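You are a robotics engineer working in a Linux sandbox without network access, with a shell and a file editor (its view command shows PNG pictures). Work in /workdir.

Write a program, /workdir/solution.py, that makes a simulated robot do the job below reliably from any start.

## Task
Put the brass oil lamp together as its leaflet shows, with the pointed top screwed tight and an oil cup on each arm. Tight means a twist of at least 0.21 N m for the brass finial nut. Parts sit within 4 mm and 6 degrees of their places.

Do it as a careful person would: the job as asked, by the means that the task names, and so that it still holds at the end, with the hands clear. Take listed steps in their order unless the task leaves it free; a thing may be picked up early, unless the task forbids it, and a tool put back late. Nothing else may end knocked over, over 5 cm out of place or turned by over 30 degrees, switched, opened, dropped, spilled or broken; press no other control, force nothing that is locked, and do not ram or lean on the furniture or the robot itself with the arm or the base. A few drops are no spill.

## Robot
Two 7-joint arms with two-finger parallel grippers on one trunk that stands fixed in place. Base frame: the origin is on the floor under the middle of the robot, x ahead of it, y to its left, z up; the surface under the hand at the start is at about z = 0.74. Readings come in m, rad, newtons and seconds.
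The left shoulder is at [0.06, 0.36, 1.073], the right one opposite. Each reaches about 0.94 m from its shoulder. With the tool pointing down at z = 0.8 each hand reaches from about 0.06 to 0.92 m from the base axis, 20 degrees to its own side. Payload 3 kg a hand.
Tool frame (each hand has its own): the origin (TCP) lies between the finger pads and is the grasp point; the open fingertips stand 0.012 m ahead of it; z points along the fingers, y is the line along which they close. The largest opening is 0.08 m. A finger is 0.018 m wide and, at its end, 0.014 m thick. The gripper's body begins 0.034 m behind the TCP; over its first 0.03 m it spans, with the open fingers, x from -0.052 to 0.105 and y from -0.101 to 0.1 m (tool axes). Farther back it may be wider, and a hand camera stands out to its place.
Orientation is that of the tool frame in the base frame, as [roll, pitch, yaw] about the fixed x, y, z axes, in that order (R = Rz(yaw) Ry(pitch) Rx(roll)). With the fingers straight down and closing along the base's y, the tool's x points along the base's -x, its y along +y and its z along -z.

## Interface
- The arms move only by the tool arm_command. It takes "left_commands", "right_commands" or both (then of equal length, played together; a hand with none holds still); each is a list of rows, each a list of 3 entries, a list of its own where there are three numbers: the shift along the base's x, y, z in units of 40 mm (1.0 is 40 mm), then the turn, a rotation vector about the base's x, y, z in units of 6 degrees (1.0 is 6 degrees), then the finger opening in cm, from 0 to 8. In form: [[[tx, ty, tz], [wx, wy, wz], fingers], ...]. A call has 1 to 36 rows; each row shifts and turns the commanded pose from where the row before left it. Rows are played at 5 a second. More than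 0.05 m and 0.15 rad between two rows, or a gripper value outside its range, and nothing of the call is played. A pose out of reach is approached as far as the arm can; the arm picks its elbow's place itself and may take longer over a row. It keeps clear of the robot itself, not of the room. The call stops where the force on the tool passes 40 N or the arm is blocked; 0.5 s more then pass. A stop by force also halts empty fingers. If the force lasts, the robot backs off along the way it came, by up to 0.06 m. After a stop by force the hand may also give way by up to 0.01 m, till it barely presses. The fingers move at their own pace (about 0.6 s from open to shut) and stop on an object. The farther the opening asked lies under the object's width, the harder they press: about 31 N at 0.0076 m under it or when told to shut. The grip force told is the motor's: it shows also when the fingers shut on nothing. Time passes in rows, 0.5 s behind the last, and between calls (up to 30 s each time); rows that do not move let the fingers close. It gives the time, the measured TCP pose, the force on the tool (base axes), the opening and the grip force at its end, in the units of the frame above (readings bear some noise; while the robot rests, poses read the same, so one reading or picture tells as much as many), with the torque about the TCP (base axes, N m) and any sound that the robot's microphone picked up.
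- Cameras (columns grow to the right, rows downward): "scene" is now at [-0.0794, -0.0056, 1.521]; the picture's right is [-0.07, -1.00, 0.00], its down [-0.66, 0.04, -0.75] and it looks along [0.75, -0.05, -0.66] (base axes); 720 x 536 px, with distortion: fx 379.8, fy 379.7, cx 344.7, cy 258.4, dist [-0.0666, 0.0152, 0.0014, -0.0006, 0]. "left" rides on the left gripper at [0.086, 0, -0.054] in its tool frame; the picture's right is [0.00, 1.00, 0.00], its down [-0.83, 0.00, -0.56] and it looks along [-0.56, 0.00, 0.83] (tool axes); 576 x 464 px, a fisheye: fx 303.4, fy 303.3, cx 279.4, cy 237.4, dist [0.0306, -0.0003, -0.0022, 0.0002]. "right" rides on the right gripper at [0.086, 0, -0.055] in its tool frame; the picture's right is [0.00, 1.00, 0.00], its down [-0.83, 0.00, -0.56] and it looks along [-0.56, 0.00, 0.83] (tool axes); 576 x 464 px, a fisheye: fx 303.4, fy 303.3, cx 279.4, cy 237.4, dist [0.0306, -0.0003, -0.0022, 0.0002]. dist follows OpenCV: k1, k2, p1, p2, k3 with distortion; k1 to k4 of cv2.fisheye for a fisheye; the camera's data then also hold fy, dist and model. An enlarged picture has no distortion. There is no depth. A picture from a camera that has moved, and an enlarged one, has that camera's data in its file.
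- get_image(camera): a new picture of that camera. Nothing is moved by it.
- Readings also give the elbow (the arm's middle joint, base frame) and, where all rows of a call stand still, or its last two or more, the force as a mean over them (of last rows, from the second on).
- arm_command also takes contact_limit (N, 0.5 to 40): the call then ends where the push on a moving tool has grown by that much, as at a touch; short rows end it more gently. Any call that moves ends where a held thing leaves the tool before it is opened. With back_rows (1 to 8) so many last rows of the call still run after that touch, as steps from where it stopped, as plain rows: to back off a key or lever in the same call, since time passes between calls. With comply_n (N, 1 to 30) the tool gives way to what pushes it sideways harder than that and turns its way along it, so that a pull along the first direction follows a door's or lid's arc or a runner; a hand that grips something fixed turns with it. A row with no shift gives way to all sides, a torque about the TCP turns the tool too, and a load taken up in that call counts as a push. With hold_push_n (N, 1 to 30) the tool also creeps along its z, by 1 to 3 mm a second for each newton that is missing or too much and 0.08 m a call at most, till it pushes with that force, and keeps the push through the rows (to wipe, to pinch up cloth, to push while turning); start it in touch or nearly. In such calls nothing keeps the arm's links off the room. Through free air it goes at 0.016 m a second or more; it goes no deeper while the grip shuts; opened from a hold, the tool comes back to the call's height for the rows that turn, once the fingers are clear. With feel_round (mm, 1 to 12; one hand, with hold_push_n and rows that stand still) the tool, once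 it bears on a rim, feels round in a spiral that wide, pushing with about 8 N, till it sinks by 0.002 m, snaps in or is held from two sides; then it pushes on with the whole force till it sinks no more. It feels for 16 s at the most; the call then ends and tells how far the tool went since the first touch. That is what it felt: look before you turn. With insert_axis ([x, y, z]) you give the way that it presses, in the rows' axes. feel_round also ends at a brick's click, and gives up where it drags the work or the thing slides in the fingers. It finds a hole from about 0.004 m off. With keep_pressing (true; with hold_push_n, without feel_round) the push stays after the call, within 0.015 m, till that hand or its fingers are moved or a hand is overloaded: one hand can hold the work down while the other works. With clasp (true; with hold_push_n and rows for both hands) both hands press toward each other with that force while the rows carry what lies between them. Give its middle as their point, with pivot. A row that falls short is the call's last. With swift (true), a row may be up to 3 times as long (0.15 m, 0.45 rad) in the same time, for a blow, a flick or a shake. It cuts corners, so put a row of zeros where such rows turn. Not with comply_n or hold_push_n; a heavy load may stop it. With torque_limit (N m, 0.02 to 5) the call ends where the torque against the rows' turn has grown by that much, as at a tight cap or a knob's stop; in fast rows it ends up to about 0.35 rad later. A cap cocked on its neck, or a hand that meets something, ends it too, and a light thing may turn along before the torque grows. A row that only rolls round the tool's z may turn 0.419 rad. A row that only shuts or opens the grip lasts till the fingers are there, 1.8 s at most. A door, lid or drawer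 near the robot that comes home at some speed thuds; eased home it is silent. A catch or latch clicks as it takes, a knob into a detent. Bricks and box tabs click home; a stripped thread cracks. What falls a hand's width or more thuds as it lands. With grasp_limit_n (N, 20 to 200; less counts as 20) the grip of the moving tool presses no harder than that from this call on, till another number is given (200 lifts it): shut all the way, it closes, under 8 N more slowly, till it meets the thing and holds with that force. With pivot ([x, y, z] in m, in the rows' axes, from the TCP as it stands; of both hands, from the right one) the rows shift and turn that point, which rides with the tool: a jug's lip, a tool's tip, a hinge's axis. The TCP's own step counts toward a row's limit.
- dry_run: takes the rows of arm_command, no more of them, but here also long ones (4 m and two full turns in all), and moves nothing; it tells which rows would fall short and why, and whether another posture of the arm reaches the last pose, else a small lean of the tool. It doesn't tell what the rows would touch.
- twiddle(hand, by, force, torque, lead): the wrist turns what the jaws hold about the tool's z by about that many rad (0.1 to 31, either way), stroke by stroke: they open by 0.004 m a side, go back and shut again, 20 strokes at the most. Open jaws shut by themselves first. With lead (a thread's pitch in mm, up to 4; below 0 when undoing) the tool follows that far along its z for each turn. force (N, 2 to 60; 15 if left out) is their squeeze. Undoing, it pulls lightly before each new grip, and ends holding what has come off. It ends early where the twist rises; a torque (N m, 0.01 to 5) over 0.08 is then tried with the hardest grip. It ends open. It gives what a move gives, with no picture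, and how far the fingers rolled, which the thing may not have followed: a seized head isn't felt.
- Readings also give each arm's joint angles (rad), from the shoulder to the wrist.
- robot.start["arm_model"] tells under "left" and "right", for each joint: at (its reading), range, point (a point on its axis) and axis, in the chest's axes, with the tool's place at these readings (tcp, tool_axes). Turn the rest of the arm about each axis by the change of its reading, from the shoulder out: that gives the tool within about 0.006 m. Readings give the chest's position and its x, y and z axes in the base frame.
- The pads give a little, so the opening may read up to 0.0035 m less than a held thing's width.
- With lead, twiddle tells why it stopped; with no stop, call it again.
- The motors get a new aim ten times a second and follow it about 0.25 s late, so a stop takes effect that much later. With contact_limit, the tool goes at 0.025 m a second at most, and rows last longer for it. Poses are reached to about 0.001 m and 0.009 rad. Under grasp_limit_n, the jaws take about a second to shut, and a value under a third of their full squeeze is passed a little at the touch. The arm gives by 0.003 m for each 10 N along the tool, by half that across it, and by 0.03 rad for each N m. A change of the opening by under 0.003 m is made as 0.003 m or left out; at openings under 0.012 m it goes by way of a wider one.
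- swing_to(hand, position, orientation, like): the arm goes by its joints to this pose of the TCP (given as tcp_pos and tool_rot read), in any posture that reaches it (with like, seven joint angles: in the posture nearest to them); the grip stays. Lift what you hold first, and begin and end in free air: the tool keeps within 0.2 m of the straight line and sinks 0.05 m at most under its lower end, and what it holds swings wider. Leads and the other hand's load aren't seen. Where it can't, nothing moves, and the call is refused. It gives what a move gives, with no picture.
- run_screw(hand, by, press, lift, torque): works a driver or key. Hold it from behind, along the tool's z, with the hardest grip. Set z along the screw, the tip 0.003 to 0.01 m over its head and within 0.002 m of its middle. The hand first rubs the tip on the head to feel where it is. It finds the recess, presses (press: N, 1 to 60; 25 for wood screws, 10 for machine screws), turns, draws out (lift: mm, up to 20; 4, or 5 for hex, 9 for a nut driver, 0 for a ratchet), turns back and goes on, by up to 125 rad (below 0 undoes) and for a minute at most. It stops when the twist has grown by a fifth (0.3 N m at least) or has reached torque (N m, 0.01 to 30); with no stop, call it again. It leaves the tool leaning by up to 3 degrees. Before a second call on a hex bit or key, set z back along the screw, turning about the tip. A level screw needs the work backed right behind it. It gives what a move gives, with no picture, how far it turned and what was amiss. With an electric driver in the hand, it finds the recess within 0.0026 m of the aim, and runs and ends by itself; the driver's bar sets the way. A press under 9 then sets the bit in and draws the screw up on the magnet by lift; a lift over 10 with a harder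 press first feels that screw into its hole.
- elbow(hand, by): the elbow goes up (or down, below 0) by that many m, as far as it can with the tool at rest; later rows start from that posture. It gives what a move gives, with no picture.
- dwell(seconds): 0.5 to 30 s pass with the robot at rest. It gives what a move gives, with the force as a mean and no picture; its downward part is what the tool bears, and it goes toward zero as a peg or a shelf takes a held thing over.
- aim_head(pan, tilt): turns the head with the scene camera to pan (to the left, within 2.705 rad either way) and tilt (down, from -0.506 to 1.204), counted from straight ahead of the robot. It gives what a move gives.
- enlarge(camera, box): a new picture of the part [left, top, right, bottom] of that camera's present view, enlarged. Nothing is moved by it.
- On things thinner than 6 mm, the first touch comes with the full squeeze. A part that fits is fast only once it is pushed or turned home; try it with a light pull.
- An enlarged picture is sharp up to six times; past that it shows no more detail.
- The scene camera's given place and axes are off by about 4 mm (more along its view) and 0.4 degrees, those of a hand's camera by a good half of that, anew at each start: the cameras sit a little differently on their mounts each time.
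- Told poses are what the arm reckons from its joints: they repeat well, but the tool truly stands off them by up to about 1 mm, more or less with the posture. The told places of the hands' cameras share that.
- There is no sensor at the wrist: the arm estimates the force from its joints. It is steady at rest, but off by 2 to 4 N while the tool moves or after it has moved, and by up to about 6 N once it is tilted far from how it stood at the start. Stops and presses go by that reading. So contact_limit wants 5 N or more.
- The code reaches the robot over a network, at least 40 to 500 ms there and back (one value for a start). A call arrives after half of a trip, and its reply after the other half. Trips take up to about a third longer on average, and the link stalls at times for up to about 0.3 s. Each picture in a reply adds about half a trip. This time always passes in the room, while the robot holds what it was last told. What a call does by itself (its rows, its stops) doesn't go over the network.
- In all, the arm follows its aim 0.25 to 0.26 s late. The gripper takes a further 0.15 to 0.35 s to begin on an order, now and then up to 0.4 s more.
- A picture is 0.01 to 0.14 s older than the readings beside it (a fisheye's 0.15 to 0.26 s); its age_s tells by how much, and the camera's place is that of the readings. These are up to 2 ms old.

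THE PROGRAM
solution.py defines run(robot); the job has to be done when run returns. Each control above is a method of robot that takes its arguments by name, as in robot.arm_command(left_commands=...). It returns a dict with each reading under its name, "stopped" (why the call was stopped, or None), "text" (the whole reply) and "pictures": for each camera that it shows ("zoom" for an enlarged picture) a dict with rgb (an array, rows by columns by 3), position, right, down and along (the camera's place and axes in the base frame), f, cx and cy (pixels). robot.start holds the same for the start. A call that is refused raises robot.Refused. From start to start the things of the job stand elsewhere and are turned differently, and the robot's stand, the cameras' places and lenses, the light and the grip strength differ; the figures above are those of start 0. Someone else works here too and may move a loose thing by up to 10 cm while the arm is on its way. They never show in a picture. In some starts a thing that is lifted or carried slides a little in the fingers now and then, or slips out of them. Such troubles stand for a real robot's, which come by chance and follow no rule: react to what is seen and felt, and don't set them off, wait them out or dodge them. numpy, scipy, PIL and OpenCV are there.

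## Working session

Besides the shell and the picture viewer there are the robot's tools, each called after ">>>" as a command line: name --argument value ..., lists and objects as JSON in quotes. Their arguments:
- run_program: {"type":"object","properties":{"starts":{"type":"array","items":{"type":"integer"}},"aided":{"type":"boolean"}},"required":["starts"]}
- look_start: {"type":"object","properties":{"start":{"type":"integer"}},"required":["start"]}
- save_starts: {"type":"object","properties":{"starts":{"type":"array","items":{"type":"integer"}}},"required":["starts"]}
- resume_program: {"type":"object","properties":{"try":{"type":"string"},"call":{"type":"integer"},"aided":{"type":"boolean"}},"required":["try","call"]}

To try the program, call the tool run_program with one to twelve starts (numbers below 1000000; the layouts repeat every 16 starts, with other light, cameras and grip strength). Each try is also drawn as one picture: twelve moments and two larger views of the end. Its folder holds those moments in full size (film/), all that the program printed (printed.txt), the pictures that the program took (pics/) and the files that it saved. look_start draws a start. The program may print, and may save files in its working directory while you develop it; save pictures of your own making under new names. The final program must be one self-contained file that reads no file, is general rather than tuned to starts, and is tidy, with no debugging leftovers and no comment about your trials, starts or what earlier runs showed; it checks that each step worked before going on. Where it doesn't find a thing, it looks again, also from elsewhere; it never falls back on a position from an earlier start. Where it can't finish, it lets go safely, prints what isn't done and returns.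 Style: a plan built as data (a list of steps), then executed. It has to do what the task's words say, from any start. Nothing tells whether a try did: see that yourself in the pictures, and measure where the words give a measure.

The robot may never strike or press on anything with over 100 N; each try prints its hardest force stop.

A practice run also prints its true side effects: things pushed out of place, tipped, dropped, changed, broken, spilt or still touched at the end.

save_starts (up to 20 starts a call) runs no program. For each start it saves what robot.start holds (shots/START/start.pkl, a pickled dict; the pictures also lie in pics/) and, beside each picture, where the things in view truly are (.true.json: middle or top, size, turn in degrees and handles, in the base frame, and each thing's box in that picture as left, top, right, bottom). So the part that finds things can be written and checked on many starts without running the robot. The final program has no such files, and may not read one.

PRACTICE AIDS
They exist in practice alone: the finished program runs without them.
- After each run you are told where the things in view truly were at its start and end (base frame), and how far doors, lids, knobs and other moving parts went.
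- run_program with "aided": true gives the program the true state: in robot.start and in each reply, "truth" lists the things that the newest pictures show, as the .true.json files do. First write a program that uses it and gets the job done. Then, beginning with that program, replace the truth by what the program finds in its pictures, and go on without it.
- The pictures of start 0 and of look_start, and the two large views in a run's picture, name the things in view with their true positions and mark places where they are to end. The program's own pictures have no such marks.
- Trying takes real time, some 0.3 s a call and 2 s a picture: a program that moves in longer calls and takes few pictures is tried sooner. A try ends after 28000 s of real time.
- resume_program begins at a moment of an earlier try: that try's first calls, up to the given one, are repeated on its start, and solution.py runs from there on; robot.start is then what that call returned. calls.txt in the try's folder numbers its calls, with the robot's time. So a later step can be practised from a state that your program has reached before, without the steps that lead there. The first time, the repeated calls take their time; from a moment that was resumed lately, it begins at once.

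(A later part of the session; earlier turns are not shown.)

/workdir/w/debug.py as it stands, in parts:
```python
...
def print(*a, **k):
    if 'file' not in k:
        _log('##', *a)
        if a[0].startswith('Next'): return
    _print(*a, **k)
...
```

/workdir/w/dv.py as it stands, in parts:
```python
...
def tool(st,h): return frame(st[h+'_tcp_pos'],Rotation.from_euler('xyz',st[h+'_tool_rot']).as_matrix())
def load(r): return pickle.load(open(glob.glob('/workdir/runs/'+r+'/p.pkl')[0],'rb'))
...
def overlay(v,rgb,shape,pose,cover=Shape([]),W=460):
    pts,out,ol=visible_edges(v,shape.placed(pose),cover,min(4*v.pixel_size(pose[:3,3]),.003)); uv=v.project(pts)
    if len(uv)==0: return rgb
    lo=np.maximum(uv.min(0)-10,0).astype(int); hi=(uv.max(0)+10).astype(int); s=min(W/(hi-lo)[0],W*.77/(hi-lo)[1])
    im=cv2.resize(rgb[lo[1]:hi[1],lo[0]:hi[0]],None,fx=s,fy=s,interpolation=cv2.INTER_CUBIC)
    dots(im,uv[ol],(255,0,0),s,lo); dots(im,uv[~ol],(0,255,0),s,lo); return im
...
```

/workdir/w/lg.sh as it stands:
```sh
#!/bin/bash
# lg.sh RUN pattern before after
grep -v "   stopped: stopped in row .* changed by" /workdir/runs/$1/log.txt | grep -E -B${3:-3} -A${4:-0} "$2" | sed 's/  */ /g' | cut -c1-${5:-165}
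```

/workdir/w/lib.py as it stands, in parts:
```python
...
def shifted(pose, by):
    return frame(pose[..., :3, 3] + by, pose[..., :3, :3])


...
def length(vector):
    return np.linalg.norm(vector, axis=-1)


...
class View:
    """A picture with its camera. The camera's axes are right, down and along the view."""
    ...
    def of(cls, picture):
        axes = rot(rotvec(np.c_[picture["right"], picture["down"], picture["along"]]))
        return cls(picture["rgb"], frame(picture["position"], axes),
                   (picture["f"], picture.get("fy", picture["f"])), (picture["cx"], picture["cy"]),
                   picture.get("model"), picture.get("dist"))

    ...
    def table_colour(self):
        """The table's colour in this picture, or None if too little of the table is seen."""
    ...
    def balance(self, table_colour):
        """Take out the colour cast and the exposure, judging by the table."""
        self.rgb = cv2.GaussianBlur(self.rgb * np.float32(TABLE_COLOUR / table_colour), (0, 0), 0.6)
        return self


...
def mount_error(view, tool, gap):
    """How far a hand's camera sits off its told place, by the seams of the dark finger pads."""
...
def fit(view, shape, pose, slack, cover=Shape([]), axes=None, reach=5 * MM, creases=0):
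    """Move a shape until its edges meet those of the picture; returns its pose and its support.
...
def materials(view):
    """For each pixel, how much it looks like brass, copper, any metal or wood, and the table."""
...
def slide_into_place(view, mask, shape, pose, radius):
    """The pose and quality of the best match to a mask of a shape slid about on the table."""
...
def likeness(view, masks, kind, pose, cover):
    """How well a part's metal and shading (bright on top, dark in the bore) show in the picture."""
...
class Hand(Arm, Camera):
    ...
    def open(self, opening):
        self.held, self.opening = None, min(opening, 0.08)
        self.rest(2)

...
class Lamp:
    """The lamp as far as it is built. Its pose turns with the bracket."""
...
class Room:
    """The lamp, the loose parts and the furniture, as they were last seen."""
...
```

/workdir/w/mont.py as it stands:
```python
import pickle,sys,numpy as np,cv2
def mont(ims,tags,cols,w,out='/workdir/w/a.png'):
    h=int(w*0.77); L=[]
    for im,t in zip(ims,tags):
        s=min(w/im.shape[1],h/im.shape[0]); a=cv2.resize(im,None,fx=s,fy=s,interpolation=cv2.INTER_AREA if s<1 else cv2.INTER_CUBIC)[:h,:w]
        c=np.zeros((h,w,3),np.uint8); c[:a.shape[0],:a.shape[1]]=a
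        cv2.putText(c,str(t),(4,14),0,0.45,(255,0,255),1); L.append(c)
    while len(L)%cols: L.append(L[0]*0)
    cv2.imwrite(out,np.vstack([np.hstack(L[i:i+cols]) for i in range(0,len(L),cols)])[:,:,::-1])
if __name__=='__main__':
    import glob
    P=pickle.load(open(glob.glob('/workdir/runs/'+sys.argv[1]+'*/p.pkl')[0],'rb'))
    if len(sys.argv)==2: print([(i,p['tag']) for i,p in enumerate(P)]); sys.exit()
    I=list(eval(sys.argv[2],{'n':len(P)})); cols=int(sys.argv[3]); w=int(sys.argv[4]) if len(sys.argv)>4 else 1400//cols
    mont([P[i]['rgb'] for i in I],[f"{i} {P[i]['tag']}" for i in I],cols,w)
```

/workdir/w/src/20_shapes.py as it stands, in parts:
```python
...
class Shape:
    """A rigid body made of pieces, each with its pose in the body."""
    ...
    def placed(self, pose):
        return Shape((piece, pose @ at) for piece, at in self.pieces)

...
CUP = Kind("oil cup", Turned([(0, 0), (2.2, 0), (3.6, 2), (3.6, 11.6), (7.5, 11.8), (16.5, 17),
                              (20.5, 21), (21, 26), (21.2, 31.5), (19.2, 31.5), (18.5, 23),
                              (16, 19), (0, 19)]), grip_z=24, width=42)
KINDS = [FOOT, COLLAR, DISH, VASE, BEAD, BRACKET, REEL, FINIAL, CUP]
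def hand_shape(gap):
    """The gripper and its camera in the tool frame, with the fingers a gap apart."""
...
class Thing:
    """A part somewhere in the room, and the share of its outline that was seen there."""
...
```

```bash
cd /workdir && w/lg.sh 015_start7 "Setback: the cup does not" 42 0 135 | grep -v "  *move" | head -24; echo; grep -E "PICK oil|DRAW|SET_DOWN|##" runs/015_start12/log.txt | sed 's/  */ /g' | cut -c1-110 | sed -n 11,42p
```

```text
 814.3 c280 p66 found oil cup [ 0.551 -0.197] 0.74
 821.8 c283 p66 shut 0.0407 28.1 [-0.2 -1. 3.2]
 824.4 c285 p67 load oil cup sup 0.69 padin [-0.5 0.2 24.3] uptilt 15.9 ERR [-0.1 0.6 -1.5] tt 0
 830.4 c288 p68 sight True [ 0.75 -0.084 0.74 ] yaw -8.9 sup 0.47 ERR [-0.1 1.3 0. ] tt 0
 830.4 c288 p68 load oil cup sup 0.82 padin [-0.9 -0. 24.2] uptilt 16.1 ERR [-0.2 -0.7 -1.5] tt 0
 854.1 c294 p69 sight True [ 0.75 -0.084 0.74 ] yaw -9.0 sup 0.49 ERR [-0.1 1. 0. ] tt 0
 854.1 c294 p69 load oil cup sup 0.77 padin [-0.5 -0.3 23.8] uptilt 14.4 ERR [-0.4 -0.1 -1.3] tt 2
 878.4 c300 p70 sight True [ 0.75 -0.084 0.74 ] yaw -8.6 sup 0.50 ERR [-0.3 1.3 0. ] tt 0
 878.4 c300 p70 load oil cup sup 0.88 padin [-0. -0.2 23.8] uptilt 14.5 ERR [-0.5 0.1 -1.3] tt 1
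 897.7 c302 p70 TOUCH l (0.7787 -0.0305 0.9428 y-60 t14.4) off [ 0.1 0.1 13. ] F [-1.9 -0.2 3.1] gap 0.0403
 901.1 c306 p71 sight True [ 0.75 -0.084 0.74 ] yaw -8.6 sup 0.51 ERR [-0.1 1.2 0. ] tt 0
 901.1 c306 p71 load oil cup sup 0.87 padin [-0.5 -0.6 23.9] uptilt 17.4 ERR [ 0.5 -0.2 -1.6] tt 3
 911.4 c312 p72 sight True [ 0.75 -0.084 0.74 ] yaw -8.9 sup 0.47 ERR [0.1 1.2 0. ] tt 0
 911.4 c312 p72 load oil cup sup 0.77 padin [-0.9 -0.4 23.8] uptilt 11.3 ERR [ 0.4 0.5 -1.8] tt 7
 931.1 c314 p72 TOUCH l (0.7782 -0.0282 0.9418 y-75 t11.1) off [-1.3 -0.9 12. ] F [-3.8 -1.6 2.9] gap 0.0403
 935.6 c318 p73 sight True [ 0.75 -0.084 0.74 ] yaw -8.8 sup 0.49 ERR [-0.4 1.1 0. ] tt 0
 935.6 c318 p73 load oil cup sup 0.83 padin [-0.6 0. 23.4] uptilt 10.8 ERR [-0.2 -0.3 -1. ] tt 1
 954.8 c320 p73 TOUCH l (0.7757 -0.0293 0.9427 y-60 t10.7) off [ 0.8 0.2 13.2] F [ 1.1 -0.8 1.7] gap 0.0403
 956.4 c321 p73 ## Setback: the cup does not go into its socket.

 623.7 c204 p45 ## Next: put oil cup 1 on its arm.
 623.7 c204 p45 ## Setback: the oil cup is out of reach.
 632.2 c211 p49 ## Next: put oil cup 1 on its arm.
 632.2 c211 p49 PICK oil cup left (0.7095 0.1079 0.7639 y315 t36.0) cost 0.0
 707.2 c250 p57 ## Next: put oil cup 2 on its arm.
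 707.2 c250 p57 PICK oil cup right (0.6145 -0.2400 0.7641 y90 t-16.0) cost 2.9
 721.0 c253 p58 PICK oil cup right (0.5525 -0.1998 0.7631 y60 t-16.0) cost 0.4
 746.8 c261 p60 ## Setback: the oil cup slipped out of the fingers.
 753.4 c268 p64 ## Next: put oil cup 2 on its arm.
 753.4 c268 p64 PICK oil cup right (0.6145 -0.2400 0.7641 y105 t-16.0) cost 2.9
 769.0 c270 p65 PICK oil cup right (0.5414 -0.2644 0.7630 y15 t24.0) cost 0.9
 791.8 c276 p66 ## Setback: the oil cup slipped out of the fingers.
 798.8 c283 p70 ## Next: put oil cup 2 on its arm.
 798.8 c283 p70 PICK oil cup right (0.6145 -0.2400 0.7641 y105 t-16.0) cost 2.9
 813.1 c285 p71 PICK oil cup right (0.5351 -0.2669 0.7630 y15 t24.0) cost 0.7
 881.4 c306 p76 ## Next: put oil cup 3 on its arm.
 881.4 c306 p76 PICK oil cup right (0.6166 -0.2404 0.7638 y105 t-16.0) cost 2.7
 898.0 c314 p81 PICK oil cup right (0.6144 -0.2400 0.7641 y90 t-16.0) cost 3.1
 919.6 c322 p86 PICK oil cup right (0.6144 -0.2400 0.7641 y90 t-16.0) cost 3.1
 940.7 c330 p91 PICK oil cup right (0.6145 -0.2399 0.7641 y90 t-16.0) cost 3.1
 962.2 c338 p96 PICK oil cup right (0.6145 -0.2399 0.7641 y90 t-16.0) cost 3.1
 983.5 c346 p101 PICK oil cup right (0.6145 -0.2400 0.7641 y90 t-16.0) cost 3.1
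1004.8 c354 p106 PICK oil cup right (0.6144 -0.2400 0.7641 y90 t-16.0) cost 3.1
1026.2 c362 p111 PICK oil cup right (0.6145 -0.2400 0.7641 y90 t-16.0) cost 3.1
1039.3 c364 p112 ## Setback: no grasp of the oil cup suits its place.
1051.6 c372 p116 ## Next: put oil cup 3 on its arm.
1051.6 c372 p116 PICK oil cup right (0.6144 -0.2400 0.7641 y90 t-16.0) cost 3.1
1074.2 c380 p121 PICK oil cup right (0.6144 -0.2400 0.7641 y90 t-16.0) cost 3.1
1099.8 c388 p126 PICK oil cup right (0.6144 -0.2400 0.7641 y90 t-16.0) cost 3.1
1121.4 c396 p131 PICK oil cup right (0.6145 -0.2399 0.7641 y90 t-16.0) cost 3.1
1142.7 c404 p136 PICK oil cup right (0.6144 -0.2400 0.7641 y90 t-16.0) cost 3.1
1164.6 c412 p141 PICK oil cup right (0.6144 -0.2400 0.7641 y90 t-16.0) cost 3.1
```

```bash
cd /workdir && w/lg.sh 015_start7 "c288 p68 +load" 0 5 150; w/lg.sh 015_start7 "evidence oil cup" 3 0 120 | grep -E "TOUCH|move" | head -8; cd w; cat > t1.py <<'E'
from dv import *
A=load('015_start12'); B=load('015_start7')
mont([A[58]['rgb'],A[60]['rgb'],A[61]['rgb'],A[64]['rgb'],A[82]['rgb'],B[68]['rgb']],[58,60,61,64,82,'7:68'],3,460)
for i in (58,60,61): print(i,[(t['centre'],t['tilt']) for t in A[i]['state']['truth'] if 'oil cup' in t['name']])
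E
python3 t1.py; grep -n "^261" ../runs/015_start12/calls.txt | cut -c1-600
```

```text
 830.4 c288 p68 load oil cup sup 0.82 padin [-0.9 -0. 24.2] uptilt 16.1 ERR [-0.2 -0.7 -1.5] tt 0
 847.3 c289 p68 move l (0.7781 -0.0278 0.9593 y-75 t15.9) off [ 0.5 -0.1 0.1] F [-1.6 -0.4 1.9] gap 0.0407
 850.5 c290 p68 move l (0.7780 -0.0279 0.9332 y-75 t16.5) off [ 0.4 -0.3 3. ] F [-1.7 -1.3 4.9] gap 0.0407
 852.2 c291 p68 move l (0.7779 -0.0275 0.9564 y-75 t15.7) off [ 0.3 0.2 -2.8] F [-0.4 0. 1.5] gap 0.0407
 853.3 c292 p68 move l (0.7761 -0.0224 0.9791 y-75 t16.4) off [-0.4 0.6 0.9] F [-0.4 -1.2 3.3] gap 0.0407 q [ 0.3 0.9 0.3 1. -0. 1.1 -0.9]
 854.1 c294 p69 sight True [ 0.75 -0.084 0.74 ] yaw -9.0 sup 0.49 ERR [-0.1 1. 0. ] tt 0
 691.8 c240 p55 move r (0.6969 -0.1135 0.9595 y30 t24.5) off [0.4 0.1 0.6] F [1.5 2. 0.2] gap 0.0407
 695.1 c241 p55 TOUCH r (0.6967 -0.1136 0.9338 y30 t24.5) off [ 0.2 -0. 3.9] F [0.4 2.8 0.2] gap 0.0407
 698.6 c243 p55 move r (0.6732 -0.1268 0.9931 y30 t24.5) off [-0.1 0.3 0.2] F [ 1. 1. -3.2] gap 0.0525
 731.7 c255 p59 move r (0.7067 -0.0405 0.9568 y90 t-16.1) off [-0.2 0. -0.7] F [ 1.3 2.6 -0.8] gap 0.0418
 734.8 c256 p59 TOUCH r (0.7067 -0.0400 0.9323 y90 t-16.1) off [-0.2 0.5 3.8] F [-1.6 2.8 1.2] gap 0.0418
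 738.5 c258 p59 move r (0.7070 -0.0217 0.9947 y90 t-16.1) off [ 0.3 0.3 -0.1] F [ 1.7 0.2 -1.5] gap 0.054
 793.2 c273 p64 move r (0.7606 -0.1463 0.9587 y120 t23.9) off [0.2 0.1 0.6] F [ 0.6 0.9 -0.4] gap 0.0411
 796.4 c274 p64 TOUCH r (0.7603 -0.1458 0.9329 y120 t24.0) off [-0.1 0.5 3.8] F [-0.2 1.3 0.7] gap 0.0411
58 [([0.702, -0.048, 0.926], 0), ([0.542, -0.264, 0.755], 0), ([0.553, -0.2, 0.755], 0), ([0.616, -0.24, 0.758], 0), ([0.846, -0.067, 0.755], 0)]
60 [([0.702, -0.048, 0.926], 0), ([0.542, -0.264, 0.755], 0), ([0.559, -0.188, 0.816], 0), ([0.616, -0.24, 0.758], 0), ([0.846, -0.067, 0.755], 0)]
61 [([0.702, -0.048, 0.926], 0), ([0.542, -0.264, 0.755], 0), ([0.695, -0.248, 0.013], 46), ([0.616, -0.24, 0.758], 0), ([0.846, -0.067, 0.755], 0)]
261:261 746.8 s arm_command
```

View /workdir/w/a.png

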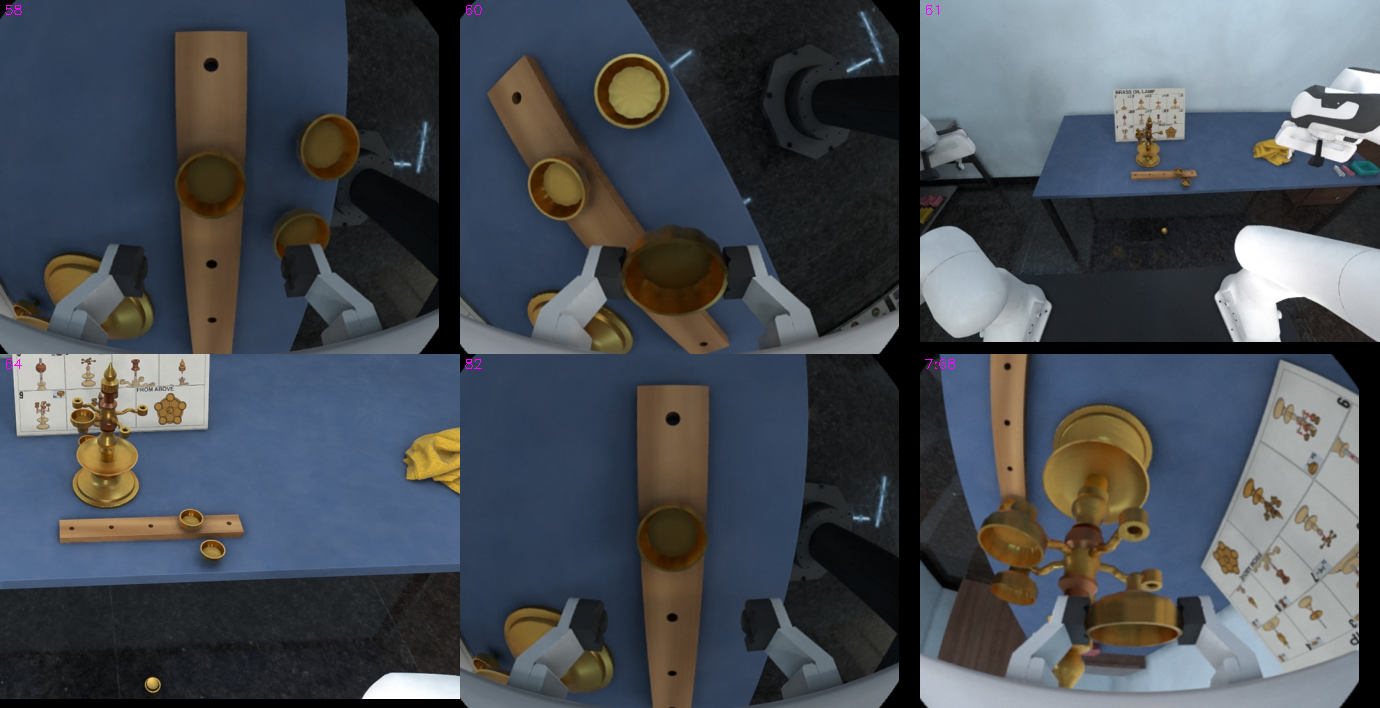

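```bash
cd /workdir/w && grep "  load" ../runs/015_start12/log.txt | sed -E 's/.*load (.*) sup ([0-9.]*) padin \[(.*)\] uptilt ([-0-9.]*) .*/\1 \3/; s/  */ /g' | tr '\n' ';'; echo; cat >> dv.py <<'E'
K={k.name:k for k in KINDS}
class Run:
    def __init__(s,name):
        s.P=load(name); st=s.start=pickle.load(open(f'/workdir/runs/{name}/start.pkl','rb'))
        s.C={h:(mount_error(View.of(st['pictures'][h]),tool(st,h),st[h+'_finger_gap']),View.of(st['pictures'][h]).table_colour()) for h in ('left','right')}
        s.sc=View.of(st['pictures']['scene']).table_colour()
    def view(s,i):
        p=s.P[i]; v=View.of(p); h=p['cam']
        if h=='scene': v.camera=shifted(v.camera,p['offset']); return v.balance(s.sc)
        T=tool(p['state'],h); v.camera=shifted(v.camera,T[:3,:3]@s.C[h][0]); v.cover=hand_shape(p['state'][h+'_finger_gap']).placed(T); return v.balance(s.C[h][1])
    def room(s,i):
        p=s.P[i]; r=Room()
        if p['lamp']:
            L=r.lamp=Lamp(p['lamp'][0]); L.stack=[K[n] for n in p['lamp'][1]]; L.cups,L.finial_rise,L.tight=p['lamp'][2:]
        r.loose=[Thing(K[n],a,b) for n,a,b in p['loose']]; r.spots,r.fixed=p['room']; return r
    def truth(s,i): return [t for t in map(true_thing,s.P[i]['state']['truth']) if t]
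E
cat > t1.py <<'E'
from dv import *
ims=[]
for n,i in (('015_start12',58),('015_start12',82)):
    R=Run(n); v=R.view(i); m=materials(v)
    t=min(R.truth(i),key=lambda t:length(t.middle-[.616,-.24,.758]))
    print(fit(v,CUP,t.pose,(3,3,2,0,0,0))[1],fit(v,CUP,t.pose,(3,3,2,0,0,0),creases=.5)[1],likeness(v,m,CUP,t.pose,Shape([])),slide_into_place(v,m['brass'],CUP,t.pose,.02)[1])
    ims+=[np.uint8(255*np.dstack([m['copper'],m['brass'],m['table']])),overlay(v,R.P[i]['rgb'],CUP,t.pose)]
mont(ims,range(9),4,350)
E
python3 t1.py
```

```text
bell collar 2.5 -4.5 28.5;bell collar 2.7 -4.1 27.9;bell collar 2.6 -4.3 28.3;drip dish 0.3 0.2 19.4;drip dish 0.2 -0. 19.3;drip dish -0. 0.1 19.2;vase stem -0.2 -0.4 46.7;vase stem -0.3 -0.3 46.5;vase stem -0.2 -0.4 46.4;ball bead -0.3 0.7 15.2;ball bead 0.6 0. 15.2;ball bead 0.1 0.4 15.4;bracket -1.5 0. 20.8;bracket -1.4 0. 20.9;bracket -1.5 0.2 20.9;reel stem -0.7 1. 27.2;reel stem -0.5 0.5 27.2;reel stem -0.5 0.6 27. ;finial -2.2 0.5 15.4;finial -0.6 -1. 19.1;finial -0.6 -1.1 18.9;finial -0.9 -0.7 19.1;oil cup -0.8 0.3 23. ;oil cup -1.4 0.1 22.9;oil cup -1.9 0.4 22.9;oil cup -1.6 0.4 22.9;oil cup -1.5 0.6 23. ;oil cup 0.1 -0.5 23.4;oil cup -0. -0.3 25.6;oil cup -0.2 0.4 23.5;oil cup -1.4 -0. 23.2;oil cup -0.5 -0.1 23.5;
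0.6014885615942239 0.6219134698490449 0.49599172106880013 0.99861485
0.6401827682355132 0.6553689655511087 0.45158202179417767 0.9869204
```

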